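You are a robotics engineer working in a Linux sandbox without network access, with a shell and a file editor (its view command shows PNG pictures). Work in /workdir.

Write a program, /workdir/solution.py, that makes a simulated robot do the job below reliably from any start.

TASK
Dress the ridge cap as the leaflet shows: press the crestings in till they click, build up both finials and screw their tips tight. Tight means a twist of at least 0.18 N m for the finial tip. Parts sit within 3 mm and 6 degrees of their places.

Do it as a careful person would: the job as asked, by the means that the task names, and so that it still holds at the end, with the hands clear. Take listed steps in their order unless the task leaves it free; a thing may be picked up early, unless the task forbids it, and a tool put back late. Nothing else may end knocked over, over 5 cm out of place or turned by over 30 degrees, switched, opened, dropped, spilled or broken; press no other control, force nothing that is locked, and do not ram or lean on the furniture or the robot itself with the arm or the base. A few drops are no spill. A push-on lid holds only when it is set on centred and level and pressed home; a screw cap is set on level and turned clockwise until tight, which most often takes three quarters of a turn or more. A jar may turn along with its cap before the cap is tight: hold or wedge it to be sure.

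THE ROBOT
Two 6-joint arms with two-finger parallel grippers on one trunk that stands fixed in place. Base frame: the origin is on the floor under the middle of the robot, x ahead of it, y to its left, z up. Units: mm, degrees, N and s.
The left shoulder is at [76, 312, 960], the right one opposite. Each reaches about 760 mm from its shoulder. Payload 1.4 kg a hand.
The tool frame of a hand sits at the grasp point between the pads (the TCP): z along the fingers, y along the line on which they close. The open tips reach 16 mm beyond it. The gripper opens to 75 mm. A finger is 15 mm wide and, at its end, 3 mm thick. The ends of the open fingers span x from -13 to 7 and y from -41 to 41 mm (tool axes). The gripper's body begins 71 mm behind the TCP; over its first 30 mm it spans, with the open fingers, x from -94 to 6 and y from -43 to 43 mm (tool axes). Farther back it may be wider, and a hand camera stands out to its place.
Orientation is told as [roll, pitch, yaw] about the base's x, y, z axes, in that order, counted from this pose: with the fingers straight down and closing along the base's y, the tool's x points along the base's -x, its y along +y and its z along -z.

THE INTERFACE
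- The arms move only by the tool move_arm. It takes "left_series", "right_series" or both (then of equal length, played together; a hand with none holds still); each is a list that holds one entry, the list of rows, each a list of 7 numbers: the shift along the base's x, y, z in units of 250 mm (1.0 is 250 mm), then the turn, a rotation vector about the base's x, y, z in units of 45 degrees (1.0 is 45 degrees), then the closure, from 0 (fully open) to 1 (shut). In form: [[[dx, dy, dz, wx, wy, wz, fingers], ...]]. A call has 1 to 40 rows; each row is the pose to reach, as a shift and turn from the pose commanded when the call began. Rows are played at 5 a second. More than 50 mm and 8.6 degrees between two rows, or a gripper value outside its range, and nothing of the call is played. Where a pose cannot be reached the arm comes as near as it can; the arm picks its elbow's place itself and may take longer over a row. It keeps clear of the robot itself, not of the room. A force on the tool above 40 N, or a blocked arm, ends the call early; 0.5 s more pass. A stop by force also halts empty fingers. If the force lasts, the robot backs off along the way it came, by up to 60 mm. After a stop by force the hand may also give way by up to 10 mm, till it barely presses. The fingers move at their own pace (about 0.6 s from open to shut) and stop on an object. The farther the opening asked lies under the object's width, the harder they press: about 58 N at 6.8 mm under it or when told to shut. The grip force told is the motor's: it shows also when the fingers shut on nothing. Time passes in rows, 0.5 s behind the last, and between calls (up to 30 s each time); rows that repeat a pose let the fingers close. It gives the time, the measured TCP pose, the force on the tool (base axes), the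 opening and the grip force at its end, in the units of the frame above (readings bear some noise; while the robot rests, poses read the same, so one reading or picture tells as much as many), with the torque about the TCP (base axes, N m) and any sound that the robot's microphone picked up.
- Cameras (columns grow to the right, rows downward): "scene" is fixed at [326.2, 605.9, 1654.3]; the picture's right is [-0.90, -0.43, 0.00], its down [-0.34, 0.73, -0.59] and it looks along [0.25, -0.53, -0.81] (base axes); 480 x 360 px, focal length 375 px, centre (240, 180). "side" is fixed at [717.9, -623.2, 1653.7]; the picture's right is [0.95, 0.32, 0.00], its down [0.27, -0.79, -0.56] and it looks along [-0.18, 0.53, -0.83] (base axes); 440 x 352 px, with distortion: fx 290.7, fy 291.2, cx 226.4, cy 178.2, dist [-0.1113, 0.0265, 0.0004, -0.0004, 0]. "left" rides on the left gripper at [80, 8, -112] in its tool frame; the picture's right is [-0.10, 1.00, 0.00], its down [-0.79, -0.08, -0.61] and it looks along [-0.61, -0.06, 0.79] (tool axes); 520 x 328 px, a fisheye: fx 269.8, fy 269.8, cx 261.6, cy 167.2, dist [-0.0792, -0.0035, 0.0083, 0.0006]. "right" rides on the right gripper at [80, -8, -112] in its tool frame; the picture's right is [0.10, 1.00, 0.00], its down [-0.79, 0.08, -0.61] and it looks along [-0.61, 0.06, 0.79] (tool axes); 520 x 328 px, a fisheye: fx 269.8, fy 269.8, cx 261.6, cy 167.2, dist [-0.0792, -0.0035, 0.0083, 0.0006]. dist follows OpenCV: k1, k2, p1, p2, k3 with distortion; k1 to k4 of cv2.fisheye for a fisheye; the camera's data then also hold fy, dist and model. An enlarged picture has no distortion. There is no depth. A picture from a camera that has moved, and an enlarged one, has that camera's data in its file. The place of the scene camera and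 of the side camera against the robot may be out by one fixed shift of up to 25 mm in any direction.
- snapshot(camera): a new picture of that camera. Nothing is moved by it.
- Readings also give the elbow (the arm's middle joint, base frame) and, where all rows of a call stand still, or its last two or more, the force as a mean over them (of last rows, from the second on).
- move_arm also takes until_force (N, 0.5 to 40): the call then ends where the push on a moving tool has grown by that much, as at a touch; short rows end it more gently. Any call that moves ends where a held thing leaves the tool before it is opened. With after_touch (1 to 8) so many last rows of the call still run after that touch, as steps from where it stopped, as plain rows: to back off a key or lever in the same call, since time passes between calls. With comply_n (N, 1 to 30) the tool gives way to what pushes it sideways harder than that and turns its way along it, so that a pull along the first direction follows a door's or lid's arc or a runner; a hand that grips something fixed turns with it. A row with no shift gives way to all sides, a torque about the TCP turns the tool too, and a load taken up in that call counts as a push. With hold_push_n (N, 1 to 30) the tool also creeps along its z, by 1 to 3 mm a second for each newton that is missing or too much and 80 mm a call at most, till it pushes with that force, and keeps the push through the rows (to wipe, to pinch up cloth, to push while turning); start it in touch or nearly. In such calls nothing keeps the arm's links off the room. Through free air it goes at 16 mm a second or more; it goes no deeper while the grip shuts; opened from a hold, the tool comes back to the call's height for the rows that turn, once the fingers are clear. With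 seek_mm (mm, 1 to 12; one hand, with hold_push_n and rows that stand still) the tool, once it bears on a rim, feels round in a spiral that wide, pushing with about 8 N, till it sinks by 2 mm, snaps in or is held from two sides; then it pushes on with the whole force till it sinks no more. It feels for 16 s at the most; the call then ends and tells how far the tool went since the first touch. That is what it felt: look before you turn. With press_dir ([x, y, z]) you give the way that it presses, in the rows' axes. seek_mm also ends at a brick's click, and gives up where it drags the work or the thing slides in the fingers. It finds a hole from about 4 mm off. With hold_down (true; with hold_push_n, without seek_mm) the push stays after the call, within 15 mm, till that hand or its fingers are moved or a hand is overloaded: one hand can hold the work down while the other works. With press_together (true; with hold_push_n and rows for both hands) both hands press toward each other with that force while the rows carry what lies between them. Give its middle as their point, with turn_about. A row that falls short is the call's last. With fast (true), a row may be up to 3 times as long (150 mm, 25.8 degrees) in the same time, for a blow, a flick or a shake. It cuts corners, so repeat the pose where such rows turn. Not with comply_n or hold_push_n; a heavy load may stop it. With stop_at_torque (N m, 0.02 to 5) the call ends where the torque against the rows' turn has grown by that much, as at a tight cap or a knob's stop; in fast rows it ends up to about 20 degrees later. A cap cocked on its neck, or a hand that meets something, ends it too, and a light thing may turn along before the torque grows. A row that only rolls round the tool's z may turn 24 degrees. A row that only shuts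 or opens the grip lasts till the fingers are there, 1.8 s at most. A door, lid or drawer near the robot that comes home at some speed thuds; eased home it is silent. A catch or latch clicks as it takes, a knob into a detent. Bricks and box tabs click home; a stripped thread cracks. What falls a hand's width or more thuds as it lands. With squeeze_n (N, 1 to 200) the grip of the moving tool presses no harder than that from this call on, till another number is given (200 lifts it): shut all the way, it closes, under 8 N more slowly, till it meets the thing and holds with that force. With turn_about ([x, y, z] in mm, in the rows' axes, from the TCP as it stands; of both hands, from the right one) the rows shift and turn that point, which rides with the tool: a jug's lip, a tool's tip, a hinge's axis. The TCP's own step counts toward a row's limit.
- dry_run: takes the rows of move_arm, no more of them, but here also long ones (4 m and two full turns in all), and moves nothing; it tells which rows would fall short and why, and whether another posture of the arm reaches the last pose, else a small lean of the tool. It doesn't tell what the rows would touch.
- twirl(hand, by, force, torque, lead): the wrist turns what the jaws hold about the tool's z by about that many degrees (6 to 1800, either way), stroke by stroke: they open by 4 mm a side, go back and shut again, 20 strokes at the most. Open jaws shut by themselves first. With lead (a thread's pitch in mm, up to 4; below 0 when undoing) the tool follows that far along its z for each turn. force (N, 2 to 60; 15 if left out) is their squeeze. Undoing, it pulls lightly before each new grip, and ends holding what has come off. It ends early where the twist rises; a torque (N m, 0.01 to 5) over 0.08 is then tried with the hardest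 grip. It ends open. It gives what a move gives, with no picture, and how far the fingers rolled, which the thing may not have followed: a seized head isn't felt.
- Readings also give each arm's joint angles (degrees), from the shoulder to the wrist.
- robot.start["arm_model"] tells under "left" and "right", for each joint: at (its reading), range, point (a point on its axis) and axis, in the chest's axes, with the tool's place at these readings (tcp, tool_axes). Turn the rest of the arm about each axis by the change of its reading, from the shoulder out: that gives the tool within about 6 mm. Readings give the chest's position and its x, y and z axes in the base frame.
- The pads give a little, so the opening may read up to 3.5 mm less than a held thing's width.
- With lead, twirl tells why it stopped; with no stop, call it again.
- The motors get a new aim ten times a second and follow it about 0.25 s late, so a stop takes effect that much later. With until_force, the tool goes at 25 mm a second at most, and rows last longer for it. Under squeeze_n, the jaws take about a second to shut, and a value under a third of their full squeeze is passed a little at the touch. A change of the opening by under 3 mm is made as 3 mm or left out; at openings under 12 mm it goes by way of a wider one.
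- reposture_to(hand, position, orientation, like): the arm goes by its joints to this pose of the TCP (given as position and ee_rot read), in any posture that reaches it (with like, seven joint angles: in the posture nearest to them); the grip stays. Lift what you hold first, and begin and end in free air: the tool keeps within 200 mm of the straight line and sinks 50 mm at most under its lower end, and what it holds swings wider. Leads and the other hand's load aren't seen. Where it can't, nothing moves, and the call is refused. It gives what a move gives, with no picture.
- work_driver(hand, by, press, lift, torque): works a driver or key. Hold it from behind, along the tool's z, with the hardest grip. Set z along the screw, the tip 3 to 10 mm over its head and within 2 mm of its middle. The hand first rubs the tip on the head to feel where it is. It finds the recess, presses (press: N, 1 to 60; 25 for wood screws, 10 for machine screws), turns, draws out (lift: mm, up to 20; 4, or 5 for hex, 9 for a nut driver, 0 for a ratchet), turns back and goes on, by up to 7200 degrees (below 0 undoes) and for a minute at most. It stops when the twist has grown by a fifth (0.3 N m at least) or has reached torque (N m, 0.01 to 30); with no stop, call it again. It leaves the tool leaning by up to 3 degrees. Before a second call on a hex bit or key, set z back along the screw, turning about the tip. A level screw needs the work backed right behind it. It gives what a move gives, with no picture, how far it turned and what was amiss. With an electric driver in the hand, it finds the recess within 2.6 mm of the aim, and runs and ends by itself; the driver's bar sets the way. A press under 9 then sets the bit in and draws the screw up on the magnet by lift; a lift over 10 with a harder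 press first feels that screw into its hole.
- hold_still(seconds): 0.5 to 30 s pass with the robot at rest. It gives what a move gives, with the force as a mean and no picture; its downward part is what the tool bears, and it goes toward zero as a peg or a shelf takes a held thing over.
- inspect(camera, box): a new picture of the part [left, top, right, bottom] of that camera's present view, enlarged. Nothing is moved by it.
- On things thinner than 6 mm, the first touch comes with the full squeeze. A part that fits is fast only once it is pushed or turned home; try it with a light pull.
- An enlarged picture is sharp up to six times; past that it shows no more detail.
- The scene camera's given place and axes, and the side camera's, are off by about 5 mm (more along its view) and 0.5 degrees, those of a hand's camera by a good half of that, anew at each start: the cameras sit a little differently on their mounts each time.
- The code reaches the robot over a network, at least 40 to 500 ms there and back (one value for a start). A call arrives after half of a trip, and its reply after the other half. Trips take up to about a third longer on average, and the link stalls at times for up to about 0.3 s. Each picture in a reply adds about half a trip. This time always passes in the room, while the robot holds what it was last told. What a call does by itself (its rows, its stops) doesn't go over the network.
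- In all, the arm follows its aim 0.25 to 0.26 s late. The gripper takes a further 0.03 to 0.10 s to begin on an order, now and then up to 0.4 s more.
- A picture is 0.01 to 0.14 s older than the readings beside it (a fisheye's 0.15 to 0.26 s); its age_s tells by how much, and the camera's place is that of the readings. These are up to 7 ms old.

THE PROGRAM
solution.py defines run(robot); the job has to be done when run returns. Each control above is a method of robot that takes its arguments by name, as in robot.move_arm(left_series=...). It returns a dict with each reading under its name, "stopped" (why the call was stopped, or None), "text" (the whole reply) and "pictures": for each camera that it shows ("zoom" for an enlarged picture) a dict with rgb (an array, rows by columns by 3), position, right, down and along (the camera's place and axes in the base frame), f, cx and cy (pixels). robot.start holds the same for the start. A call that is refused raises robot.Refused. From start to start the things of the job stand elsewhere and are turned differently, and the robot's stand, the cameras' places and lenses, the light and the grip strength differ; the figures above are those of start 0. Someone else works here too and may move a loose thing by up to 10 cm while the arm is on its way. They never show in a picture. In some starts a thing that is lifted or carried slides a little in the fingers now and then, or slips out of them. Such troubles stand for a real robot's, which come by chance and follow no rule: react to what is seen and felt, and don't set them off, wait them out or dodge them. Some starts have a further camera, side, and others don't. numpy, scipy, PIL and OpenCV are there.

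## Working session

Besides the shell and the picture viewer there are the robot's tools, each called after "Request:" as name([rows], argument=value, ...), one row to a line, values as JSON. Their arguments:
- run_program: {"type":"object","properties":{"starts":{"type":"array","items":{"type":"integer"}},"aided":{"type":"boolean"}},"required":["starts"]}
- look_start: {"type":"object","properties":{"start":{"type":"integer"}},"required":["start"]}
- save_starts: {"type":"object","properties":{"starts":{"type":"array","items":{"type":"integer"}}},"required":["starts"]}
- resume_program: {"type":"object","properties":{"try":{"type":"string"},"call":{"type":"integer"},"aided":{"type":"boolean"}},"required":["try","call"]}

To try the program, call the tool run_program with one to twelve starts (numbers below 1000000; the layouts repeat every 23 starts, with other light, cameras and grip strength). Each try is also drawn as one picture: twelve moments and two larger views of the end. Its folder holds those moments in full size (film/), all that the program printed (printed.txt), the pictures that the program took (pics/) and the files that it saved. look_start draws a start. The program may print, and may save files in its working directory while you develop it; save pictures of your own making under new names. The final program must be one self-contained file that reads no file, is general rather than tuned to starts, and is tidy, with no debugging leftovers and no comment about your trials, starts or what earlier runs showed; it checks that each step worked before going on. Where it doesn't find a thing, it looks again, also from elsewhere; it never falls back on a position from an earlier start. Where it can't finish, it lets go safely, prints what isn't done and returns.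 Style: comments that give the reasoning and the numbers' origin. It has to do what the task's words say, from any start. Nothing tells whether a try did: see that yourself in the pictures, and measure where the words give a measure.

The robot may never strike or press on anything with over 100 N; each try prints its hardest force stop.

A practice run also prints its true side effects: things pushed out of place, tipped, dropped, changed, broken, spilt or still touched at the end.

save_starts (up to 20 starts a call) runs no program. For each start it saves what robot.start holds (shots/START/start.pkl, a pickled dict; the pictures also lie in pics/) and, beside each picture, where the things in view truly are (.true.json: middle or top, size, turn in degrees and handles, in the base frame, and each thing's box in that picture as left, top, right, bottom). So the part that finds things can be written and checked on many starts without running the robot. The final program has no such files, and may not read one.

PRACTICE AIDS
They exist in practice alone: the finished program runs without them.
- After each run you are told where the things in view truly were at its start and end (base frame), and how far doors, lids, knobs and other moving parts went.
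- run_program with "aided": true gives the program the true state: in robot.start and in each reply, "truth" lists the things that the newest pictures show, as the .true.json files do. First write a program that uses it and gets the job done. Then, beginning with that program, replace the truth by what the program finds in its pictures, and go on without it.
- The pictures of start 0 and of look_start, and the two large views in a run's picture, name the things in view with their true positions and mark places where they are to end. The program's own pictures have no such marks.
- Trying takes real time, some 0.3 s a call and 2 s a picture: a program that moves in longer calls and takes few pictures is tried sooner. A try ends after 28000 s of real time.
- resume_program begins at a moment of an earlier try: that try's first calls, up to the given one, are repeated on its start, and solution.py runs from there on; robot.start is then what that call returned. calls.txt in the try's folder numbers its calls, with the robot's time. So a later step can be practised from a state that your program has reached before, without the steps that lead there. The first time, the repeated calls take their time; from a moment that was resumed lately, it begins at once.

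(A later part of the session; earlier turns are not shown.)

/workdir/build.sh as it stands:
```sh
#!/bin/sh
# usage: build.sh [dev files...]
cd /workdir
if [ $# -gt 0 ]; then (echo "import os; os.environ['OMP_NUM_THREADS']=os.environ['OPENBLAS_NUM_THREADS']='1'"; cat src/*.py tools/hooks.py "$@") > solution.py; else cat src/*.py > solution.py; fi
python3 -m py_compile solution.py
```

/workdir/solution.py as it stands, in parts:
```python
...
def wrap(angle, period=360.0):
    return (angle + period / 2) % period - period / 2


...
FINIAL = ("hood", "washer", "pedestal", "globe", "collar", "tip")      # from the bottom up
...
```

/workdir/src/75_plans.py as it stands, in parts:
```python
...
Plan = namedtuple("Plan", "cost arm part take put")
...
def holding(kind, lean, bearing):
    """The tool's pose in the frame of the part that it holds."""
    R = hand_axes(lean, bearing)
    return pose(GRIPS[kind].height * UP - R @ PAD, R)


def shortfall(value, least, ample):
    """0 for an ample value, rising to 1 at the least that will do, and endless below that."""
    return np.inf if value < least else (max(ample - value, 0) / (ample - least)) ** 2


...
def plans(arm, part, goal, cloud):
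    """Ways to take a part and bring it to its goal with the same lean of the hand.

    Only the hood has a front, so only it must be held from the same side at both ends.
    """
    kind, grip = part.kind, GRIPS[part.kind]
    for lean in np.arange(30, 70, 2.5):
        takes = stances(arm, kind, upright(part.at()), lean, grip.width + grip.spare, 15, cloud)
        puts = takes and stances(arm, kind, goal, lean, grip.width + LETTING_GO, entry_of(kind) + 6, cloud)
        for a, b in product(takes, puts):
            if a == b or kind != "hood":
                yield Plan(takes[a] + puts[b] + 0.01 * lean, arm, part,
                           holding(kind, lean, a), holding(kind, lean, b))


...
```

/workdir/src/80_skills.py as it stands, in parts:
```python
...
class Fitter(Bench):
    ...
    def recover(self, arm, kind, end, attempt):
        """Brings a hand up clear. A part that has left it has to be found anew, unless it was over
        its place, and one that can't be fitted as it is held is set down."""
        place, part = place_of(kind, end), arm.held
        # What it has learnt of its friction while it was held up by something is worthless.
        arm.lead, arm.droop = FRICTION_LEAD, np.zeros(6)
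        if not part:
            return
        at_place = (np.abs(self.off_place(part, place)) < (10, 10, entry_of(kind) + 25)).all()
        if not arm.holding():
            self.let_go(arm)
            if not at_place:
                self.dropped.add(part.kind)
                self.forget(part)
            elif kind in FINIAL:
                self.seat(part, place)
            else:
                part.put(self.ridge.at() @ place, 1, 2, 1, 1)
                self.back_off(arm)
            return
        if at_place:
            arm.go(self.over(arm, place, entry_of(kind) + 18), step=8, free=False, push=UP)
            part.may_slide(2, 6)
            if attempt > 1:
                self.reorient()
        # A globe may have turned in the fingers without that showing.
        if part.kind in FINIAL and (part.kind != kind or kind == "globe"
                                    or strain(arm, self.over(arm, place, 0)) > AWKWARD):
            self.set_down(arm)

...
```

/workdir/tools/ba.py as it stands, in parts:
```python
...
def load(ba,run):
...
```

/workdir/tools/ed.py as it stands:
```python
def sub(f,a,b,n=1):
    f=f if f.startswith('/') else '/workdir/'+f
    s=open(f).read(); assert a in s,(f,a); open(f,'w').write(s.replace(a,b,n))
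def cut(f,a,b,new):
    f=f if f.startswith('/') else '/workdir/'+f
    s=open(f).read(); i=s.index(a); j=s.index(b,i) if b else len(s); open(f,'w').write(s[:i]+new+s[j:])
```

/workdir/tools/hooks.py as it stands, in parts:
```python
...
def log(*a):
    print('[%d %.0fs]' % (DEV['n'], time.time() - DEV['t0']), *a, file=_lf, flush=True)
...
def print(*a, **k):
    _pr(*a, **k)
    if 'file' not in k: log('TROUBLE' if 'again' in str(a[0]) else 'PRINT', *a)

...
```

```bash
cd /workdir; cat src/70_survey.py; cat tools/x11.py; cat src/90_job.py
```

```text
# ---------------------------------------------------------------- finding the things

# Places of the tool (x, y to the arm's side, z, lean, bearing to the arm's side) from which its
# camera overlooks its half of the table. All are well above the rods and the leaflet.
LOOKOUTS = [(470, 150, 1010, 22, 0), (385, 160, 1000, 15, 0), (385, 400, 1000, 15, 0),
            (530, 400, 1000, 27, 0), (500, 300, 1010, 25, -25), (480, 500, 1000, 25, 30)]
PARKED = (330, 480, 1020, 30, 25)
# The shares of its outline on edges by which a thing counts as found, as still there, and as not
# gone. Wrong shapes reach 0.4 among white things, and 0.15 on the bare mat.
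SURE, LIKELY, FAINT = 0.55, 0.45, 0.25


def beside(arm, x, y, z, lean, bearing):
    return pose((x, arm.side * y, z), hand_axes(lean, arm.side * bearing))


class Trouble(Exception):
    """A step can't be done as things stand."""


class Bench:
    """The arms, and the things on the table as far as they have been found."""

    def __init__(self, robot):
        self.belief, self.mishaps = Belief(), (Trouble, robot.Refused)
        self.arms = [Arm(robot, name, self.belief) for name in ("left", "right")]
        self.arms[0].other, self.arms[1].other = self.arms[::-1]
        self.ridge = Thing(self.belief)
        self.spare = [Thing(self.belief) for _ in range(2 * len(HEIGHT) + 1)]
        self.things, self.emptied, self.dropped = [], [], set()

    def cloud(self, *left_out):
        """Points on all that the hands have to keep clear of."""
        racks = [self.ridge.at() @ T for T in self.emptied]
        racks += [thing.at() for thing in self.things if thing.loose and thing.kind in CRESTINGS]
        return np.vstack([apply(self.ridge.at(), CLOUDS["cleats"])] + [apply(T, CLOUDS["rack"]) for T in racks]
                         + [apply(thing.at(), CLOUDS[thing.kind]) for thing in self.things
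                            if not thing.holder and thing not in left_out])

    def travel(self, arm, goal, width=None):
        """Each leg of the route has to be seen done before the next, or the soft arm cuts corners."""
        for T in route(arm, goal, self.cloud()):
            for attempt in range(7):
                if np.linalg.norm((arm.tool() - T)[:3, 3]) < (15 if attempt else 0 if T is goal else 1):
                    break
                if attempt == 6:
                    raise Trouble(f"the {arm.name} arm is held up")
                arm.go(T, width=width)
                if arm.held:
                    self.check_grip(arm)

    def check_grip(self, arm):
        if not arm.holding():
            raise Trouble(f"the {arm.held.kind} isn't in the hand")

    def look(self, arm, *spots):
        """Fits the arm and the known things to a wide picture, and then to enlarged ones of the
        spots (a point of the room, and how many mm round it)."""
        look = Look(arm, self.things)
        for thing in self.things:
            if thing.holder is arm:
                thing.may_slide(0.7, 1)
            elif not thing.fitted_to:
                self.belief.loosen(thing.slot, thing.doubts(0.25, 0.05, 0.03, 0.1))
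        # Nothing is taken for settled, or an early misfit would never be shaken off.
        self.belief.loosen(arm.offset, [0.05, 0.05, 0.05, 0.1, 0.1, 0.1])
        self.belief.loosen(arm.base, 0.3)
        targets = [thing for thing in self.things if thing.holder is None]
        look.accept([look.wide], targets, look.search(look.wide, targets)[0])
        if arm.held:
            look.accept([look.wide], [arm.held], look.search(look.wide, [arm.held], boldness=2)[0])
            targets.append(arm.held)
        for thing in targets:
            if (thing.loose or thing.holder) and look.seen[thing] > 25 and look.proof[thing] < LIKELY:
                self.seek_nearby(look, thing)
        if spots:
            look.accept([look.enlarge(*spot) for spot in spots], targets, self.belief.mean)
        for thing in targets:
            if thing.kind == "hood" and not thing.fitted_to and look.seen[thing] > 60 and look.quality[thing] < 0.72:
                self.seek_turned(look, look.views[-1], thing)
        return look

    def seek_turned(self, look, view, hood):
        """A hood's cone fits its picture however it is turned, so other turns are tried for its flat end."""
        before, results = self.belief.cov.copy(), []
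        self.belief.loosen(hood.slot[5:], 20)
        for angle in range(-60, 61, 6):
            mean = self.belief.mean.copy()
            mean[hood.slot[5]] += angle
            mean = look.refine([view], [hood], mean, (4, 3, 2))[0]
            results.append((look.quality[hood] + 0.07 * (angle == 0), angle, mean))
        _, angle, mean = max(results)
        if angle:
            look.accept([view], [hood], mean, (3, 2))
        else:
            self.belief.cov = before

    def seek_nearby(self, look, thing):
        """Follows a part that has slid in the fingers or been nudged on the table."""
        before = self.belief.mean.copy(), self.belief.cov.copy(), thing.guess
        if thing.holder:
            thing.may_slide(6, 10)
        else:
            thing.put(thing.at(), 10, 0.5, 0.2, 6)
        mean = look.refine([look.wide], [thing], look.search(look.wide, [thing])[0])[0]
        if look.quality[thing] > max(SURE, look.proof[thing] + 0.2):
            look.accept([look.wide], [thing], mean, (3, 2))
        else:
            self.belief.mean, self.belief.cov, thing.guess = before

    def calibrate(self, arm):
        """Finds from the open fingers how the camera sits on the hand."""
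        look = Look(arm, [])
        mean = look.search(look.wide, [1, -1])[0]
        look.accept([look.wide], [1, -1], mean)
        for side in (1, -1):
            look.enlarge(apply(arm.tool(), (0, side * arm.width / 2, -5)), 35)
        look.accept(look.views, [1, -1], self.belief.mean)
        return min(look.quality.values()) > 0.5

    def find_ridge(self, look):
        """Looks for a white bar of the ridge's size, and returns the belief's mean for the best fit
        of the ridge's outline to it."""
        white, _, free = look.masks()
        cell = 5
        grid = np.stack(np.meshgrid(np.arange(400, 950, cell), np.arange(-500, 500, cell), TABLE + 30), -1)[:, :, 0]
        at = look.wide.pixels(apply(inverse(look.camera()), grid)).astype(np.float32)
        plan = cv2.remap(((white - 0.4) * free).astype(np.float32), at[..., 0], at[..., 1], cv2.INTER_LINEAR)
        around = np.stack(np.meshgrid(*[np.arange(-40, 41) * cell] * 2, 0), -1)[:, :, 0]
        guesses = []
        for yaw in range(0, 180, 6):
            beyond = (np.abs(apply(standing(0, 0, 0, -yaw), around)[..., :2]) - (152, 48)).max(-1)
            inside, outside = beyond < 0, (beyond > 10) & (beyond < 35)
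            match = cv2.filter2D(plan, -1, inside / inside.sum() - outside / outside.sum(),
                                 borderType=cv2.BORDER_CONSTANT)
            guesses.append((match.max(), *grid.reshape(-1, 3)[match.argmax(), :2], yaw))
        ridge, results = self.ridge, []
        ridge.kind = "ridge"
        look.things = [ridge]
        for _, x, y, yaw in sorted(guesses)[-4:]:
            ridge.put(standing(x, y, TABLE, yaw), 20, 0.1, 0.05, 5)
            mean = look.refine([look.wide], [ridge], look.search(look.wide, [ridge], 20000)[0],
                               (10, 8, 6, 4, 3, 2))[0]
            results.append((look.quality[ridge], len(results), ridge.guess, mean))
        _, _, guess, mean = max(results)
        ridge.put(guess, 20, 0.1, 0.05, 5)
        return mean

    def take_bearings(self, arm):
        """Fits an arm that knows little of its errors to the ridge, with both rods enlarged."""
        look, ridge = Look(arm, self.things), self.ridge
        before = self.belief.mean
        if ridge in self.things:
            mean = look.search(look.wide, [thing for thing in self.things if not thing.holder], 20000)[0]
        else:
            mean = self.find_ridge(look)
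        self.belief.mean = look.refine([look.wide], [ridge], mean)[0]
        for x in (-ROD_X, ROD_X):
            look.enlarge(apply(ridge.at(), (x, 0, 85)), 110)
        mean = look.shake(look.views, ridge)
        look.refine(look.views, [ridge], mean, (2,))
        if look.quality[ridge] < SURE:
            self.belief.mean = before
            return False
        look.accept(look.views, [ridge], mean, (3, 2))
        self.things[:] = [ridge] + [thing for thing in self.things if thing is not ridge]
        return True

    def identify(self, look, pixel):
        """Tries every part's shape on an enlarged picture of a spot, and keeps one that fits."""
        view = look.enlarge(look.on_level(pixel, 25), 65)
        thing, trials = self.spare[-1], []
        look.things = self.things + [thing]

        def suppose(kind, yaw, propped=False):
            thing.kind = kind
            foot = RACK_TOP if kind in CRESTINGS else 4 * propped
            R = turn((0, 0, yaw))
            x, y, _ = look.on_level(pixel, foot + 0.4 * HEIGHT[kind]) - R @ thing.shape.middle
            thing.put(pose((x, y, TABLE + foot), R), 9, *((3, 7) if propped else (1, 0.2)), 10)

        for kind in HEIGHT:
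            for yaw in range(0, 360 if kind == "hood" else 180 if kind in CRESTINGS else 1, 30):
                suppose(kind, yaw)
                trials.append((look.search(view, [thing], 800, finest=4)[1], kind, yaw))
        # A part that was dropped may lie propped on another. That freedom has to pay for itself.
        guesses = [(kind, yaw, False) for _, kind, yaw in sorted(trials)[-4:]]
        guesses += [(kind, yaw, True) for _, kind, yaw in sorted(trials) if kind in self.dropped - {"globe"}][-4:]
        results = []
        for kind, yaw, propped in guesses:
            suppose(kind, yaw, propped)
            mean = look.refine([view], [thing], look.search(view, [thing], finest=2)[0], (8, 6, 4, 3, 2))[0]
            results.append((look.quality[thing] * (look.seen[thing] > 40) - 0.1 * propped, kind, yaw, propped, mean))
        quality, kind, yaw, propped, mean = max(results, key=lambda result: result[0])
        look.things = self.things
        # White on white, a part's inner edges may not show. Then it has to beat the other shapes clearly.
        if quality < np.clip(1.5 * max([0] + [result[0] for result in results if result[1] != kind]), LIKELY, SURE):
            return None
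        suppose(kind, yaw, propped)
        self.things.append(self.spare.pop())
        look.accept([view], [thing], mean, (3, 2))
        if kind == "hood":
            self.seek_turned(look, view, thing)
        thing.credit = look.proof[thing]
        # One on the same spot was known before. There are two of a kind, so a third is a mistake.
        twins = [other for other in self.things if other.kind == kind]
        for other in twins[:-1]:
            if other.loose and np.linalg.norm((other.at() - thing.at())[:3, 3]) < 25:
                other.credit = 0
        weakest = min((other for other in twins if not other.holder), key=lambda other: other.credit)
        if len(twins) > 2 or weakest.credit == 0:
            self.forget(weakest)
        return thing

    def forget(self, thing):
        self.things.remove(thing)
        thing.holder, thing.fitted_to, thing.stands = None, None, False
        self.spare.append(thing)

    def discover(self, look):
        """Drops what the wide picture fails to show, and identifies its white and dark spots that
        nothing explains."""
        for thing in [thing for thing in self.things if thing.loose and look.seen[thing] > 25]:
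            thing.credit = look.proof[thing]
            if thing.credit < 0.3:
                self.forget(thing)
        white, dark, free = look.masks()
        spots = ((white | dark) & free).astype(np.uint8)
        eye = look.camera()[:3, 3]
        # The leaflet is one large patch once its print is bridged.
        count, labels, stats, middles = cv2.connectedComponentsWithStats(
            cv2.morphologyEx(spots, cv2.MORPH_CLOSE, np.ones((3, 3))))
        scale = np.linalg.norm(look.on_level(middles[1:], 25) - eye, axis=1) / look.wide.focal[0]
        area = np.r_[0, stats[1:, cv2.CC_STAT_AREA] * scale ** 2]
        spots &= ((area > 200) & (area < 12000))[labels]
        for _ in range(16):
            depth = cv2.distanceTransform(spots, cv2.DIST_L2, 3)
            if depth.max() < 2.5:
                break
            pixel = np.array(np.unravel_index(depth.argmax(), depth.shape)[::-1], float)
            scale = np.linalg.norm(look.on_level(pixel, 25) - eye) / look.wide.focal[0]
            patch = np.argwhere(spots & (labels == labels.flat[depth.argmax()]))[:, ::-1]
            for _ in range(3):
                near = patch[np.linalg.norm(patch - pixel, axis=1) * scale < 45]
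                pixel = near.mean(0)
            if (len(near) * scale ** 2 > 200 and scale < 2.2 and not self.by_leaflet(look.on_level(pixel, 25))
                    and self.identify(look, pixel)):
                spots &= look.masks()[2]
                near = near[np.linalg.norm(near - pixel, axis=1) * scale < 10]
            spots[near[:, 1], near[:, 0]] = 0

    def by_leaflet(self, point):
        """Whether a point lies behind the ridge, where the leaflet stands and shows parts of its own."""
        ridge = self.ridge.at()
        along, across, _ = apply(inverse(ridge), point)
        return abs(along) < 240 and across * np.sign(ridge[0, 1]) > 60

    def missing(self):
        return [kind for kind in HEIGHT if sum(thing.kind == kind for thing in self.things) < 2]

    def survey(self):
        """Each arm finds how its camera sits, and then where it stands among the things."""
        for arm in self.arms:
            calibrated = oriented = False
            for k, lookout in enumerate(LOOKOUTS):
                if k >= 4 and oriented:
                    break
                arm.go(beside(arm, *lookout), step=40, width=OPEN)
                calibrated = calibrated or self.calibrate(arm)
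                oriented = oriented or self.take_bearings(arm)
                if oriented:
                    self.discover(self.look(arm))
            arm.go(beside(arm, *PARKED), step=40)
            if not oriented:
                raise Trouble("the ridge cap isn't to be seen")
        for thing in self.things:
            thing.stands = True

    def reorient(self):
        """Takes the arms' errors and the ridge's place for unknown again, in case a misfit has crept in."""
        self.belief.loosen(self.ridge.slot, self.ridge.doubts(10, 0.1, 0.05, 3))
        for arm in self.arms:
            self.belief.loosen(arm.offset, OFFSET / 2)
            for lookout in LOOKOUTS:
                self.travel(arm, beside(arm, *lookout))
                if self.take_bearings(arm):
                    break
            self.look(arm)
            self.park(arm)

    def search(self, kind, arms):
        """Goes from lookout to lookout till both parts of a kind are known."""
        for lookouts, arm in product((LOOKOUTS[:4], LOOKOUTS[4:]), arms):
            for lookout in lookouts:
                if kind in self.missing():
                    self.travel(arm, beside(arm, *lookout), OPEN)
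                    self.discover(self.look(arm))
            self.park(arm)

    def park(self, arm):
        if np.linalg.norm((arm.tool() - beside(arm, *PARKED))[:3, 3]) > 40:
            self.travel(arm, beside(arm, *PARKED))
def run(robot):
    try:
        b = resume(robot, '053_start102', 'trouble120')
        for a in b.arms: b.recover(a, 'hood', 1, 1)
        for kind, end in (('hood', 1), ('washer', 1), ('pedestal', 1), ('globe', 1)): b.fill(kind, end)
    except Exception: log(traceback.format_exc())
    finally: dump()


def run(robot):
    fitter = Fitter(robot)
    to_do = list(product(CRESTINGS + FINIAL, (1, -1)))
    try:
        fitter.survey()
        while to_do:
            fitter.fill(*to_do[0])
            to_do.pop(0)
        print("The ridge cap is dressed and both tips are tight.")
    except fitter.mishaps as mishap:
        fitter.withdraw()
        print(f"Stopped: {mishap}. Not fitted: {', '.join(kind for kind, _ in to_do)}.")
```

```bash
cd /workdir; cat src/60_eyes.py; cat src/20_shapes.py; cat src/00_head.py; ls -d */ | head -100 | tr '\n' ' '
```

```text
# ---------------------------------------------------------------- seeing

def pixel_rates(view, outline):
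    """How the outline's pixels move with a small motion in the camera's frame: points x 2 x 6."""
    shifts = np.stack([view.pixels(outline.points + 0.01 * e) - outline.at for e in np.eye(3)], -1) / 0.01
    return np.concatenate([shifts, np.radians(np.cross(outline.points[:, None], shifts))], -1)


class Look:
    """The pictures that one hand takes from one pose, and what follows from them."""

    def __init__(self, arm, things):
        self.arm, self.belief, self.things = arm, arm.belief, things
        arm.rest()
        self.wide = View(arm.robot.snapshot(camera=arm.name)["pictures"][arm.name])
        self.views = [self.wide]
        arm.note_pose(self.wide.told_pose @ inverse(arm.told_mount), arm.q)
        self.torques = arm.weight_torques(arm.q)
        # Any move takes up the joints' play anew, and a long one changes all of their wander.
        kept = np.exp(-0.15 * (arm.unseen > 0.05) - arm.unseen.max() / 25)
        self.belief.fade(arm.wander, WANDER, kept)
        self.belief.fade(arm.sway, SWAY, np.full(3, kept.min()))
        arm.unseen = np.zeros(6)
        self.quality, self.seen, self.proof = {}, {}, {}

    def camera(self, mean=None):
        mean = self.belief.mean if mean is None else mean
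        tool = self.arm.true_chain(self.arm.q, mean, self.torques)[0]
        return tool @ self.arm.told_mount @ nudge(mean[self.arm.mount])

    def layout(self, mean):
        """For each thing and finger: its shape, its pose in the camera's frame, and how that
        pose moves with the belief. Also the solids of the hand that screen them."""
        arm = self.arm
        tool, points, axes = arm.true_chain(arm.q, mean, self.torques)
        hand = inverse(arm.told_mount @ nudge(mean[arm.mount]))
        room = hand @ inverse(tool)
        on_hand = np.zeros((6, len(mean)))
        on_hand[:, arm.mount] = -np.eye(6)
        axes = axes @ room[:3, :3].T
        joints = -np.vstack([np.radians(np.cross(apply(room, points), axes)).T, axes.T])
        in_room = on_hand.copy()
        for slot, factor in ((arm.offset, 1), (arm.wander, 1), (arm.sag, self.torques), (arm.play, arm.way)):
            in_room[:, slot] = joints * factor
        in_room[:3, arm.base] = in_room[:3, arm.sway] = -room[:3, :3]

        items = {}
        for thing in self.things:
            if thing.holder in (None, arm):
                frame, rates = (hand, on_hand.copy()) if thing.holder else (room, in_room.copy())
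                T = frame @ thing.at(mean)
                for mover in filter(None, (thing, thing.fitted_to)):
                    M = frame @ mover.at(mean)
                    rates[:, mover.slot] = twist_rates(M @ pose(R=turn(-mean[mover.slot[3:]])))
                items[thing] = thing.shape, T, rates
        screens = {"palm": (PALM, hand)}
        for side in (1, -1):
            T = hand @ pose((0, side * arm.width / 2, 0))
            items[side], screens[side] = (FINGERS[side], T, on_hand), (FINGER_SCREENS[side], T)
        screens.update({key: item[:2] for key, item in items.items() if key not in screens})
        screens.update({"cleats": (CLEATS, items[thing][1]) for thing in self.things if thing.kind == "ridge"})
        return items, screens

    def outlines(self, views, targets, mean, most=300):
        items, screens = self.layout(mean)
        for view in views:
            for target in targets:
                shape, T, rates = items[target]
                if view.shows(apply(T, shape.corners), -60).any():
                    others = [solid for key, solid in screens.items() if key != target]
                    outline = contour(view, shape, T, others, most)
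                    if len(outline.at) >= 8:
                        yield view, target, outline, rates

    def enlarge(self, point, half):
        """Takes an enlarged picture of what lies within half mm of a point of the room."""
        point = apply(inverse(self.camera()), point)
        size = self.wide.size
        reach = np.clip(half * self.wide.focal[0] / np.linalg.norm(point), 44, size[1] / 2 - 1)
        middle = np.clip(self.wide.pixels(point), reach, size - reach)
        box = np.r_[middle - reach, middle + reach].astype(int).tolist()
        self.views.append(View(self.arm.robot.inspect(camera=self.arm.name, box=box)["pictures"]["zoom"]))
        return self.views[-1]

    def search(self, view, targets, draws=3000, finest=1, boldness=1.0):
        """Searches all that the belief allows for the best match of the outlines with the edges.

        It breeds from the best of many random draws, on ever finer edge maps. Returns the belief's
        mean for the best match, and its score.
        """
        mean = self.belief.mean
        found = list(self.outlines([view], targets, mean, 100))
        if not found:
            return mean, 0.0
        thin = slice(None, None, 1 + sum(len(outline.at) for _, _, outline, _ in found) // 250)
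        at, normals, sign = (np.concatenate([getattr(outline, field) for _, _, outline, _ in found])[thin]
                             for field in ("at", "normals", "sign"))
        root = np.linalg.cholesky(self.belief.cov) * boldness
        moves = np.concatenate([pixel_rates(view, outline) @ (rates @ root)
                                for _, _, outline, rates in found])[thin]
        # Only the few mixes of unknowns that move the outlines most are searched.
        U, spread, mixes = np.linalg.svd(moves.reshape(2 * len(at), -1), full_matrices=False)
        moves, mixes = (U[:, :7] * spread[:7]).T.astype(np.float32), mixes[:7]
        spread = spread[:7] / np.sqrt(len(at))
        way = np.round(np.arctan2(normals[:, 1], normals[:, 0]) / (np.pi / 8)).astype(int)
        layer = np.where(sign == 0, 16 + way % 8, (way + 8 * (sign > 0)) % 16)

        random = np.random.default_rng(0)
        crowd = random.normal(size=(draws, len(spread)))
        shrink = max(finest, 2 ** int(np.log2(max(np.linalg.norm(spread) / 6, 1))))
        while shrink >= finest:
            maps = view.edge_maps(shrink)
            for _ in range(4):
                P = ((crowd.astype(np.float32) @ moves).reshape(len(crowd), -1, 2) + at + 0.5) / shrink
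                P = np.clip(P.astype(np.int32), 0, np.array(maps.shape[:0:-1]) - 1)
                score = maps[layer, P[..., 1], P[..., 0]].mean(1) - 0.004 * (crowd ** 2).sum(1)
                best = crowd[np.argsort(-score)[:max(draws // 100, 15)]]
                scatter = 0.5 / np.hypot(spread / (1.5 * shrink), 2)
                young = np.repeat(best, 12, 0)
                crowd = np.vstack([best, young + random.normal(size=young.shape) * scatter])
            shrink //= 2
        return mean + root @ (best[0] @ mixes), score.max()

    def refine(self, views, targets, mean, reaches=(6, 4, 3, 2)):
        """Draws the outlines onto the nearest edges, sought within ever fewer pixels.

        Returns the new mean and covariance. self.quality then tells for each target which share
        of its outline lies on an edge, and self.seen how many points that was judged by.
        """
        prior = np.linalg.inv(self.belief.cov)
        for reach in reaches:
            H, pull = prior.copy(), prior @ (self.belief.mean - mean)
            hits = dict.fromkeys(targets, 0.0)
            self.seen.update(hits)
            for view, target, outline, rates in self.outlines(views, targets, mean):
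                # The shapes are right to about 0.15 mm and the edges to about half a pixel.
                grain = max(0.55, 0.15 * view.focal[0] / np.linalg.norm(outline.points, axis=1).mean())
                offset, strength = view.edge_offsets(outline.at, outline.normals, outline.sign,
                                                     round(reach * grain / 0.55))
                sigma = grain * max(1, reach / 2)
                weight = np.clip((strength - 0.5) / 3, 0, 1) / (1 + (offset / sigma) ** 2) ** 2
                # Neighbouring points share their errors, so a long outline counts for few of them.
                weight *= min(0.5, 30 / len(offset)) / sigma ** 2
                J = (pixel_rates(view, outline) * outline.normals[..., None]).sum(1)
                H += rates.T @ (J.T * weight @ J) @ rates
                pull += rates.T @ (J.T @ (weight * offset))
                worth = np.where(outline.rim, 1, 0.4)
                hits[target] += worth @ ((np.abs(offset) < 2 * grain) & (strength > 1))
                self.seen[target] += worth.sum()
            cov = np.linalg.inv(H)
            mean = mean + cov @ pull
        self.quality = {target: hits[target] / max(self.seen[target], 1) for target in targets}
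        return mean, (cov + cov.T) / 2

    def shake(self, views, thing, rounds=50):
        """Refines from many starts round the best fit so far, and returns the best one. Edges that
        run side by side can hold a single fit some degrees off."""
        random = np.random.default_rng(0)
        best, start = -1, self.belief.mean
        for _ in range(rounds):
            result = self.refine(views, [thing], start)
            if self.quality[thing] > best:
                best, (mean, cov) = self.quality[thing], result
            rates = self.layout(mean)[0][thing][2]
            jolt = np.linalg.solve(np.linalg.cholesky(rates @ cov @ rates.T).T, random.normal(size=6))
            start = mean + cov @ rates.T @ jolt * 4 * 10 ** random.uniform()
        return mean

    def accept(self, views, targets, mean, reaches=(6, 4, 3, 2)):
        """Refines and believes. self.proof keeps each target's best quality in any picture."""
        self.belief.mean, self.belief.cov = self.refine(views, targets, mean, reaches)
        for target in targets:
            self.proof[target] = max(self.proof.get(target, 0), self.quality[target])

    def mouth_scores(self, globe, bores):
        """How well the last enlarged picture agrees with a globe's bore running in each direction.

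        A mouth is a spot 9 mm wide and 20 mm from the middle, less than half as bright as what is
        round it. Where it would be seen edge on, the picture tells nothing and the score is 0.
        """
        view, room = self.views[-1], inverse(self.camera())
        middle, bores = apply(room, globe.spot()[0]), bores @ room[:3, :3].T
        facing = -bores @ unit(middle)
        mm = view.focal[0] / np.linalg.norm(middle)
        grey = cv2.GaussianBlur(view.rgb.mean(2).astype(np.float32), (0, 0), 2 * mm)
        darkness = 1 - grey / (cv2.morphologyEx(grey, cv2.MORPH_CLOSE, np.ones((int(14 * mm),) * 2)) + 1)
        at = view.pixels(middle + 20 * bores * np.sign(facing)[:, None])
        columns, rows = np.clip(at, 0, view.size - 1).astype(int).T
        return np.minimum(np.abs(facing) / 0.7, 1) ** 4 * (darkness[rows, columns] - 0.18)

    def on_level(self, pixels, height):
        """The points at that height over the table which pixels of the wide picture show."""
        camera = self.camera()
        rays = self.wide.rays(pixels) @ camera[:3, :3].T
        return camera[:3, 3] + rays * (TABLE + height - camera[2, 3]) / np.minimum(rays[..., 2:], -0.05)

    def masks(self):
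        """Which pixels of the wide picture are white, which dark, and which show the work area
        with nothing known in front of it."""
        pixels = np.stack(np.meshgrid(*[np.arange(n) for n in self.wide.size]), -1)
        points = self.on_level(pixels, 0)
        free = on_work_area(points)
        points = apply(inverse(self.camera()), points)
        free &= self.wide.shows(points)
        screened = hidden(points[::2, ::2].reshape(-1, 3), self.layout(self.belief.mean)[1].values())
        screened = screened.reshape(free[::2, ::2].shape).astype(np.uint8)
        free &= cv2.resize(cv2.dilate(screened, np.ones((5, 5))), self.wide.size) == 0
        rgb = cv2.GaussianBlur(self.wide.rgb, (0, 0), 0.7).astype(float)
        # Most of the work area is bare mat. The parts are about twice or half as bright.
        mat = np.median(rgb[free], 0) if free.any() else np.full(3, 128)
        white = rgb.min(2) > 1.42 * mat.min()
        return white, rgb.max(2) < 0.62 * mat.max(), free

# ---------------------------------------------------------------- the kit and the hand
# Lengths in mm, measured from enlarged pictures. A part's origin is the middle of the face that
# it stands on.

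TABLE = 740.0        # only a first guess: each arm's height over the table is measured
RACK_TOP = 20.0      # heights over the table ...
RIDGE_TOP = 49.3
PLATE_TOP = 7.0      # ... of the plate that carries the rods
ROD_TOP = 177.6
ROD_X = 177.8        # along the ridge from its middle
SLOT_PITCH = 50.0
THREAD = 7.0         # how far over its seat a tip rests on the end of its rod
PITCH = 1.25         # of that thread
TENON = 14.0         # how far a cresting reaches below its foot

HEIGHT = dict(hood=54, washer=8, pedestal=36, globe=44, collar=12, tip=79, lily=80, clover=62,
              ring=43)
CRESTINGS = ("lily", "clover", "ring")                                 # from the middle outward
FINIAL = ("hood", "washer", "pedestal", "globe", "collar", "tip")      # from the bottom up


def on_work_area(points, margin=0):
    """Whether points lie over the part of the mat that the arms can reach."""
    return (np.abs(points[..., :2] - (675, 0)) < np.array([275, 680]) - margin).all(-1)


def bored(profile, mouth=7.1):
    """A turned part with the countersunk mouth of its bore on top."""
    top = profile[-1][1]
    return lathe(profile + [(mouth, top), (4.5, top - mouth + 4.4), (4.5, top - mouth + 2)])


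def hood_pieces():
    """Half a cone with a straight flat end; +x points to the round side."""
    def level(r, z):
        round_side = [(r * np.cos(a), r * np.sin(a), z) for a in np.radians(np.linspace(-90, 90, 17))]
        return round_side + [(-25.1, r, z), (-25.1, -r, z)]
    return [loft([level(54.9, 0), level(54.9, 5.4), level(15.6, 40.7)]),
            bored([(16.8, 39.7), (16.8, 54)], 4.8)]


def cresting_pieces(kind):
    def mirrored(half):
        return plate(half + [(-x, z) for x, z in half[::-1]], 5.7)
    pieces = [block((-24, 24, -7, 7, 0), (-24, 24, -7, 7, 6.5))]
    if kind == "ring":
        return pieces + [hoop(0, 24.2, 11.5, 18.5, 5.0)]
    pieces += [mirrored([(12, 6), (4.7, 14.2)]), mirrored([(4.7, 13), (4.7, 30)])]
    if kind == "clover":
        return pieces + [hoop(x, z, 4.9, 11, 5.7) for x, z in ((12, 33.2), (-12, 33.2), (0, 51.2))]
    curl = band([(3.5, 33), (9.5, 46.3), (15.5, 49), (21.5, 46), (23.3, 39.2), (20.8, 33.5)],
                [(8, 33), (12.7, 41.5), (15.2, 43), (16.7, 42.5), (17.8, 38.7), (16.3, 35)], 5.0)
    return pieces + [block((-11, 11, -3.7, 3.7, 27.4), (-11, 11, -3.7, 3.7, 32.8)),
                     mirrored([(3.1, 32.3), (9.1, 44.6), (10.9, 54.9), (8.9, 65.8), (3.1, 80)]),
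                     curl, moved(curl, standing(0, 0, 0, 180))]


def ridge_pieces():
    """The ridge cap along x, with its base plate, its two rods and the mouths of its slots."""
    half_round = [(178 + 53.8 * np.cos(a), 53.8 * np.sin(a))
                  for a in np.radians(np.linspace(-90, 90, 17))]
    base = half_round + [(-x, -y) for x, y in half_round]
    pieces = [loft([[(x, y, z) for x, y in base] for z in (0, PLATE_TOP)]),
              block(*[(-151.8, 151.8, -w, w, z) for w, z in ((55.1, 7), (55.1, 13.6), (17.9, RIDGE_TOP))])]
    rod = lathe([(3.7, 6), (3.7, 166.7), (3.3, 166.9), (3.3, 174.3), (1.9, ROD_TOP)], 16)
    pieces += [moved(rod, standing(x, 0, 0)) for x in (-ROD_X, ROD_X)]
    for x in (np.arange(6) - 2.5) * SLOT_PITCH:
        pieces.append(block(*[(x - 15.3, x + 15.3, -4.3, 4.3, RIDGE_TOP + z) for z in (-1, 0.01)]))
    return pieces


PIECES = {kind: cresting_pieces(kind) for kind in CRESTINGS}
PIECES.update(
    hood=hood_pieces(),
    washer=[bored([(16.2, 0), (17.1, 0.9), (17.1, 7.1), (16.2, 8)])],
    pedestal=[bored([(24.1, 0), (24.1, 9), (15.8, 15), (12.1, 19.1), (10.5, 29.1), (13.2, 31.8), (13.7, 36)])],
    globe=[bored([(24.1 * np.cos(a), 22 + 24.1 * np.sin(a))
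                  for a in np.linspace(-1, 1, 15) * np.arcsin(22 / 24.1)])],
    collar=[bored([(14.2, 0), (17.1, 2.6), (17.1, 8.7), (14.2, 12)])],
    tip=[lathe([(14.1, 0), (14.1, 14.9), (8.6, 19.9), (11.9, 30.4), (3.6, 70.2), (4.7, 73.2), (4.7, 76.9),
                (3.4, 79)])])
SHAPES = {kind: Shape(pieces, tone=-1 if kind == "washer" else 1) for kind, pieces in PIECES.items()}
SHAPES["ridge"] = Shape(ridge_pieces(), tone=[0, 1, 0, 0] + 6 * [-1])
# The four bars on the table between which the ridge lies.
CLEATS = Shape([moved(block(*[(-length, length, near, near + 15, z) for z in (0, top)]), standing(0, 0, 0, yaw))
                for length, near, top, first in ((90, 55.6, 12, 0), (35, 232.5, 7, 90)) for yaw in (first, first + 180)])

# In the hand a cresting also shows its tenon, and the fingers' shade can make any part look dark.
TENON_PIECE = block((-12.5, 12.5, -2.5, 2.5, -TENON), (-15, 15, -3.9, 3.9, -10), (-15, 15, -3.9, 3.9, 1))
LIFTED = {kind: Shape(pieces + [TENON_PIECE] * (kind in CRESTINGS), tone=0) for kind, pieces in PIECES.items()}

# A finger's cross-sections in the tool's frame, from its root to its end:
# z, x of the upper and the lower edge, y of the pad, y of the back at the lower and the upper edge.
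FINGER = np.array([(-66, -84.0, 5.2, 2.7, 28.6, 16), (-47, -50.5, 6.8, 2.2, 22.1, 11),
                   (-28, -39.1, 6.9, 1.2, 14.0, 7), (-12, -29.1, 6.6, 0.9, 7.6, 5),
                   (1, -17.4, 6.4, 0.1, 5.4, 3.5), (8, -11.2, 6.6, 0.1, 4.1, 3),
                   (15.5, -4.5, 6.3, 0.1, 2.9, 2)])


def finger_shape(side, margin=0.0):
    rings = np.array([[(upper - margin, pad - margin, z), (lower + margin, pad - margin, z),
                       (lower + margin, back + margin, z), (upper - margin, thin + margin, z)]
                      for z, upper, lower, pad, back, thin in FINGER])
    rings[-1, :, 2] += margin
    return Shape([loft(rings if side > 0 else rings[:, ::-1] * (1, -1, 1))], tone=-1)


PAD = np.array([1.0, 0.0, 9.0])      # the middle of the fingertips' pads, in the tool's frame
FINGERS = {side: finger_shape(side) for side in (1, -1)}
# As screens the fingers are taken a little larger, so that their edges aren't taken for a part's.
FINGER_SCREENS = {side: finger_shape(side, 0.8) for side in (1, -1)}
PALM = Shape([block((-94, 8, -62, 62, -101), (-94, 8, -62, 62, -62))])
"""Dresses the ridge cap as its leaflet shows."""

from collections import namedtuple
from contextlib import suppress
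from itertools import combinations, product, takewhile

import cv2
import numpy as np
from scipy.spatial import ConvexHull
from scipy.spatial.transform import Rotation
__pycache__/ pics/ runs/ shots/ src/ start0/ tools/ v/ 
```

```bash
cd /workdir; ls runs | tail -30 | tr '\n' ' '; cat tools/hooks.py | head -150; cat E
```

```text
048_start27 048_start47 048_start53 048_start56 049_start27 049_start47 049_start50 050_start69 050_start70 050_start71 050_start72 050_start73 050_start74 050_start75 050_start76 050_start77 050_start78 050_start79 050_start80 051_start70 052_start70 053_start101 053_start102 053_start92 053_start93 053_start94 053_start95 053_start97 053_start98 054_start102 
# ---- development hooks
import pickle, time, os, traceback, copy
np.set_printoptions(precision=2, suppress=True, linewidth=200)
DEV = dict(n=0, t0=time.time(), truth=[], looks=[], moves=[], t=0)
_lf = open('log.txt', 'w')
def log(*a):
    print('[%d %.0fs]' % (DEV['n'], time.time() - DEV['t0']), *a, file=_lf, flush=True)
class Proxy:
    def __init__(s, r): s._r = r; s.start = r.start; s.Refused = r.Refused; DEV['truth0'] = r.start.get('truth')
    def __getattr__(s, name):
        f = getattr(s._r, name)
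        def g(**k):
            r = f(**k); DEV['n'] += 1
            if r.get('truth'): DEV['truth'] = r['truth']
            for p in r.get('pictures', {}).values(): p['n'] = DEV['n']
            if name not in ('snapshot', 'inspect'):
                extra = {a: b for a, b in r.items() if not a.startswith(('left_', 'right_', 'chest', 'left joints', 'right joints')) and a not in ('t', 'text', 'stopped', 'pictures', 'truth', 'stops so far')}
                if extra: log('EXTRA', extra)
            return r
        return g
_vi = View.__init__
def _v(self, p): _vi(self, p); self.n = p.get('n', 0); self.pic = {k: v for k, v in p.items() if k != 'rgb'}
View.__init__ = _v
def nm(t): return t.kind if isinstance(t, Thing) else 'f%d' % t
def overlay(look, view, targets, tag=''):
    im = view.rgb[..., ::-1].copy(); k = 2 if view.fisheye is not None else 1
    im = cv2.resize(im, None, fx=k, fy=k, interpolation=cv2.INTER_CUBIC)
    for v, t, o, _ in look.outlines([view], targets, look.belief.mean):
        off, st = view.edge_offsets(o.at, o.normals, o.sign, 3)
        for p, a, b in zip(o.at, off, st):
            cv2.circle(im, tuple(np.round(((p + .5) * k - .5) * 8).astype(int)), 8, (0, 200, 0) if abs(a) < 1.5 and b > 1 else (0, 0, 255), -1, cv2.LINE_AA, 3)
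    cv2.imwrite('o%04d%s.jpg' % (view.n, tag), im)
_acc = Look.accept
def _a(self, views, targets, mean, *a, **k):
    arm = self.arm
    rec = dict(arm=arm.name, q=arm.q, way=arm.way, width=arm.width, mean0=self.belief.mean.copy(), mean1=mean.copy(), views=[(v.n, v.pic) for v in views],
               things=[(t.kind, t.slot, t.guess if not t.fitted_to else t.fitted_to.at() @ t.guess, t.holder and t.holder.name, t in targets) for t in self.things], told_mount=arm.told_mount, sig0=np.sqrt(np.diag(self.belief.cov)))
    before = arm.tool(); r = _acc(self, views, targets, mean, *a, **k); after = arm.tool()
    rec.update(mean=self.belief.mean.copy(), tool=after, quality={nm(t): self.quality[t] for t in targets}); DEV['looks'].append(rec)
    log('  fit', arm.name[0], [v.n for v in views], 'd', after[:3, 3] - before[:3, 3], turn_of(after @ inverse(before)),
        ' '.join('%s:%.2f/%d' % (nm(t), self.quality[t], self.seen[t]) for t in targets if self.seen[t]))
    for v in views: overlay(self, v, targets)
    return r
Look.accept = _a
def truth_of(t, truth=None):
    T = t.at() if t.holder is None else t.holder.tool() @ t.at(); best = None
    for d in truth or DEV['truth']:
        if t.kind in d['name'].replace('cresting', ''):
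            lo, hi = t.shape.corners.min(0), t.shape.corners.max(0)
            if t.kind in CRESTINGS: lo[2] = -TENON
            e = apply(T, (lo + hi) / 2) - d['centre']
            if best is None or np.linalg.norm(e) < np.linalg.norm(best[0]): best = e, d
    return best
def report(b, truth=None):
    for t in b.things:
        T = t.at(); r = truth_of(t, truth)
        log('   ', t.kind, T[:3, 3], 'yaw %.1f' % heading(T[:3, 0]), '' if r is None or np.linalg.norm(r[0]) > 60 else ('err', r[0], r[1]['yaw']))
    for a in b.arms:
        m = b.belief.mean; log(a.name, 'off', m[a.offset], 'sag', m[a.sag], 'play', m[a.play], 'base', m[a.base], 'mount', m[a.mount], 'lead', a.lead, a.droop)
def dump(b=None):
    pickle.dump(DEV['looks'], open('looks.pkl', 'wb'))
def save(b, tag):
    rs = [a.robot for a in b.arms]; rp = [a.reply for a in b.arms]
    for a in b.arms: a.robot = None; a.reply = {k: v for k, v in a.reply.items() if k != 'pictures'}
    d = dict(belief=(b.belief.mean, b.belief.cov), emptied=b.emptied, n=DEV['n'],
             arms=[{k: v for k, v in vars(a).items() if k not in ('belief', 'robot', 'held', 'other')} for a in b.arms],
             things=[(t.slot[0], {k: v for k, v in vars(t).items() if k not in ('belief', 'holder', 'fitted_to')}, t.holder and t.holder.name or (t.fitted_to and 'ridge')) for t in b.things])
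    pickle.dump(d, open('ck_%s.pkl' % tag, 'wb')); log('CHECKPOINT', tag, DEV['n'])
    for a, r, p in zip(b.arms, rs, rp): a.robot, a.reply = r, p
def restore(robot, d, start):
    keep = robot.start; robot.start = start; b = Fitter(robot); robot.start = keep
    b.belief.mean, b.belief.cov = d['belief']; b.emptied = d['emptied']; DEV['n'] = d['n']
    for a, v in zip(b.arms, d['arms']): vars(a).update(v)
    pool = {t.slot[0]: t for t in [b.ridge] + b.spare}
    for s, v, h in d['things']:
        t = pool.pop(s); vars(t).update(v); b.things.append(t)
        if h == 'ridge': t.fitted_to = b.ridge
        if h == 'ridge': t.credit = 1.0
        for a in b.arms:
            if a.name == h: t.holder, a.held = a, t
    b.spare = list(pool.values())
    return b
def resume(robot, run, tag):
    d = pickle.load(open('/workdir/runs/%s/ck_%s.pkl' % (run, tag), 'rb'))
    st = pickle.load(open('/workdir/runs/%s/start.pkl' % run, 'rb')); pickle.dump(st, open('start.pkl', 'wb')); return restore(Proxy(robot), d, st)
def begin(robot):
    pickle.dump(dict(robot.start), open('start.pkl', 'wb')); return Bench(Proxy(robot))
def begin(robot):
    pickle.dump(dict(robot.start), open('start.pkl', 'wb')); return Fitter(Proxy(robot))
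_set = Arm.settle
def _s(self, goal, point, tol, *a, **k):
    n = DEV['n']; m0 = self.off_by(goal, point, np.ones(6))[0]; r = _set(self, goal, point, tol, *a, **k)
    log('  settle', m0, '->', self.off_by(goal, point, np.ones(6))[0], 'tries', DEV['n'] - n, 'J3 %.0f' % self.q[2]); return r
Arm.settle = _s
def state(a, goal=None, tag=''):
    T = a.tool(); s = ''
    if a.held and goal is not None:
        E = inverse(goal) @ T @ a.held.at(); s = 'part %s %s' % (E[:3, 3], turn_of(E))
    log(tag, 'tool', T[:3, 3], s, 'F', a.reply[a.name + '_contact_force'], 'w', a.width, a.squeeze, 'lag', a.aim - a.q)
def trace(cls, name, after=None, before=None):
    f = getattr(cls, name)
    def g(self, *a, **k):
        if before: before(self, *a, **k)
        r = f(self, *a, **k)
        if after: after(self, r, *a, **k)
        return r
    setattr(cls, name, g)
def tru(t):
    r = truth_of(t)
    return '' if r is None or np.linalg.norm(r[0]) > 40 else 'TRUE %s yaw %s tilt %s z %s err %s' % (r[1]['centre'], r[1]['yaw'], r[1].get('tilt'), r[1].get('foot_top_z'), r[0])
def pstate(b, arm, place, tag):
    E = inverse(b.ridge.at() @ place) @ arm.held.in_room()
    log(tag, arm.held.kind, 'off', E[:3, 3], turn_of(E), 'F', arm.reply[arm.name + '_contact_force'], 'w', arm.width, 'J3 %.0f' % arm.q[2], tru(arm.held))
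trace(Fitter, 'take', lambda b, r, p, *a: log('TAKEN', p.part.kind, 'w', p.arm.width, 'in-hand off', (p.put @ p.part.at())[:3, 3], turn_of(p.put @ p.part.at()), tru(p.part)),
      lambda b, p, *a: log('PLAN', p.part.kind, p.arm.name, '%.2f' % p.cost, 'lean %.1f' % angle_between(p.take[:3, 2], -UP), p.part.at()[:3, 3], 'bearing %.0f' % heading((p.part.at() @ p.take)[:3, 2])))
trace(Fitter, 'set_down', lambda b, r, arm, **k: log('SETDOWN', [(t.kind, t.at()[:2, 3].round(), tru(t)) for t in b.loose() if np.linalg.norm(t.at()[:2, 3] - arm.tool()[:2, 3]) < 75]))
trace(Fitter, 'line_up', lambda b, r, arm, place, *a, **k: pstate(b, arm, place, 'LINED'))
for _n in ('enter', 'press', 'lower', 'lower_hood'): trace(Fitter, _n, lambda b, r, arm, place, _n=_n: pstate(b, arm, place, _n.upper()))
def _fitted(b, r, kind, end, *a, **k):
    t = [t for t in b.things if t.kind == kind and t.fitted_to and np.sign(t.guess[0, 3]) == end][0]
    log('FITTED', kind, end, b.belief.mean[t.slot], 'proof %.2f' % DEV['proof'].get(t, -1), tru(t)); save(b, '%s%d' % (kind, end))
trace(Fitter, 'fit', _fitted)
trace(Fitter, 'recover', None, lambda b, arm, *a: arm.name == 'left' and save(b, 'trouble%d' % DEV['n']))
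trace(Bench, 'reorient', lambda b, r: log('REORIENTED', b.ridge.at()[:3, 3]), lambda b: log('REORIENT', b.ridge.at()[:3, 3]))
trace(Fitter, 'confirm', None, None)
trace(Bench, 'survey', lambda b, r: (log('SURVEYED missing', b.missing()), save(b, 'survey')))
trace(Bench, 'identify', lambda b, r, look, px: log('  ident', r and (r.kind, r.at()[:3, 3].round(), '%.2f' % look.quality[r]), look.on_level(px, 25).round()))
trace(Arm, 'sync', lambda a, r: log('  sync', a.name, a.aim_known))
_pr = print
def print(*a, **k):
    _pr(*a, **k)
    if 'file' not in k: log('TROUBLE' if 'again' in str(a[0]) else 'PRINT', *a)

_snd = Arm.send
def _sn(self, aims, closures, **o):
    q0, a0 = self.q.copy(), self.aim.copy(); r = _snd(self, aims, closures, **o)
    import sys; f = sys._getframe(1); L = f.f_locals
    DEV['moves'].append(dict(n=DEV['n'], arm=self.name, by=f.f_code.co_name, q0=q0, a0=a0, aims=np.array(aims), q=self.q.copy(), done=r, held=self.held and self.held.kind, free=L.get('free'), path=np.array(L['path']) if 'path' in L else None,
        tq=self.weight_torques(self.q), unit=self.yield_under(UP, self.q), F=self.reply[self.name + '_contact_force'], M=self.reply[self.name + '_ft_torque'], t=self.reply['t'], w=self.width, tool=self.tool()))
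    return r
Arm.send = _sn
def dump(b=None):
    pickle.dump(DEV['looks'], open('looks.pkl', 'wb')); pickle.dump(DEV['moves'], open('moves.pkl', 'wb'))
# ---- truth watch: a thing is new if nothing of its name has been seen within 4 mm of there
SEEN = {}
def watch(truth):
    held = [a.held.kind for a in DEV['b'].arms if a.held] if DEV.get('b') else []
    for d in truth:
        c = np.array(d['centre']); L = SEEN.setdefault(d['name'], [])
#!/bin/sh
# events of a run: E 034_start1 [pattern] [max lines]   (034 alone: all its starts)
cd /workdir; D=runs/$1; [ -d $D ] || D=$(ls -d runs/$1_start*)
for d in $D; do echo "== $d"; grep -E "${2:-TROUBLE|Error|thud}" $d/log.txt | sed 's/TRUE//; s/  */ /g; s/\.0\b//g; s/; the commanded pose is now the measured one//' | cut -c1-${W:-150} | head -${3:-30}; done 2>&1 | head -120
```

```bash
cd /workdir; cat > /tmp/hb.py <<'EOF'
import sys, glob, pickle, re
sys.path.insert(0,'tools')
import numpy as np
from scipy.spatial.transform import Rotation
for d in sorted(glob.glob('runs/050_start*')+glob.glob('runs/046_start*')):
    L = open(d+'/log.txt').read().splitlines()
    out=[]
    for i,l in enumerate(L):
        if 'PLAN hood' in l:
            out.append(re.sub(r'\s+',' ',l.split('PLAN hood')[1]))
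    looks = pickle.load(open(d+'/looks.pkl','rb'))
    bs=[]
    for r in looks:
        for k,slot,g,h,t in r['things']:
            if k=='hood' and h:
                z = np.linalg.inv(g)[:3,2]
                b=round(np.degrees(np.arctan2(z[1],z[0])))
                if not bs or abs(bs[-1]-b)>3: bs.append(b)
    print(d[5:], bs, sum('hood sticks' in l for l in L), [o.split(' [')[0] for o in out])
EOF
python3 /tmp/hb.py
```

```text
046_start46 [-70, 100] 0 [' left 1.46 lean 60.0', ' right 0.93 lean 57.5']
046_start47 [-80, 80] 0 [' left 1.05 lean 57.5', ' right 0.95 lean 57.5']
046_start48 [-70, 110] 0 [' left 3.19 lean 65.0', ' right 1.41 lean 65.0']
046_start49 [-90, 90] 0 [' left 0.91 lean 57.5', ' right 0.84 lean 60.0']
046_start50 [-80, 49, 80] 0 [' left 3.37 lean 67.5', ' right 1.90 lean 65.0', ' right 1.88 lean 65.0', ' right 0.88 lean 60.0']
046_start51 [-90, 110] 0 [' left 0.93 lean 57.5', ' right 1.75 lean 55.0']
046_start52 [-59, -70, 90] 0 [' left 0.41 lean 60.0', ' left 1.26 lean 60.0', ' left 1.27 lean 60.0', ' right 0.84 lean 60.0']
046_start53 [-120, 80] 1 [' left 0.89 lean 62.5', ' right 0.87 lean 57.5']
046_start54 [-110, -120, 60] 0 [' left 2.76 lean 67.5', ' left 0.80 lean 60.0', ' right 2.23 lean 65.0']
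046_start55 [-120, 100, 90] 0 [' left 0.94 lean 60.0', ' right 2.82 lean 67.5', ' right 0.84 lean 60.0', ' right 0.84 lean 60.0']
046_start56 [-90, 70] 0 [' left 0.88 lean 60.0', ' right 1.19 lean 57.5']
046_start57 [-80, 120] 0 [' left 1.85 lean 62.5', ' right 0.88 lean 60.0']
050_start69 [-70, 100] 0 [' left 1.37 lean 60.0', ' right 0.91 lean 57.5']
050_start70 [-80, 80] 0 [' left 1.04 lean 57.5', ' right 0.95 lean 57.5']
050_start71 [-70, 110] 0 [' left 2.86 lean 65.0', ' right 1.35 lean 62.5']
050_start72 [-90, 90] 0 [' left 0.91 lean 57.5', ' right 0.83 lean 60.0']
050_start73 [-80, 48, 60] 0 [' left 3.32 lean 67.5', ' left 1.46 lean 57.5', ' right 3.23 lean 65.0', ' right 1.67 lean 65.0', ' right 2.89 lean 65.0']
050_start74 [-90, -80, 110] 0 [' left 0.93 lean 57.5', ' left 1.00 lean 57.5', ' left 0.97 lean 57.5', ' right 1.75 lean 55.0']
050_start75 [-59, -70, 90] 0 [' left 0.40 lean 60.0', ' left 1.29 lean 60.0', ' right 0.84 lean 60.0']
050_start76 [-120, 80] 0 [' left 0.88 lean 62.5', ' right 0.87 lean 57.5']
050_start77 [-111, -80, 60] 0 [' left 2.63 lean 67.5', ' left 1.43 lean 60.0', ' right 2.33 lean 65.0']
050_start78 [-120, 100] 0 [' left 0.94 lean 60.0', ' right 2.40 lean 65.0']
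050_start79 [-90, 70] 0 [' left 0.88 lean 60.0', ' right 1.19 lean 57.5']
050_start80 [-80, 80] 0 [' left 1.75 lean 62.5', ' right 0.88 lean 57.5']
```

```bash
cd /workdir; cp -r src /tmp/src_bak7; PYTHONPATH=tools python3 - <<'EOF'
from ed import *
sub('src/75_plans.py', '''    Only the hood has a front, so only it must be held from the same side at both ends.
    """''', '''    Only the hood has a front, so only it must be held from the same side at both ends. From more
    than 125 degrees round, its cone would hide the flat end that shows how it is turned.
    """''')
sub('src/75_plans.py', '''                yield Plan(takes[a] + puts[b] + 0.01 * lean, arm, part,
                           holding(kind, lean, a), holding(kind, lean, b))''', '''                blind = 3 * shortfall(180 - abs(wrap(a)), 55, 75) if kind == "hood" else 0
                yield Plan(takes[a] + puts[b] + blind + 0.01 * lean, arm, part,
                           holding(kind, lean, a), holding(kind, lean, b))''')
sub('src/80_skills.py', '''        # A globe may have turned in the fingers without that showing.
        if part.kind in FINIAL and (part.kind != kind or kind == "globe"
''', '''        # A globe may have turned in the fingers without that showing, and so may a part that keeps failing.
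        if part.kind in FINIAL and (part.kind != kind or kind == "globe" or attempt == 3
''')
EOF
./build.sh tools/x11.py; wc -l solution.py
```

```text
2269 solution.py
```

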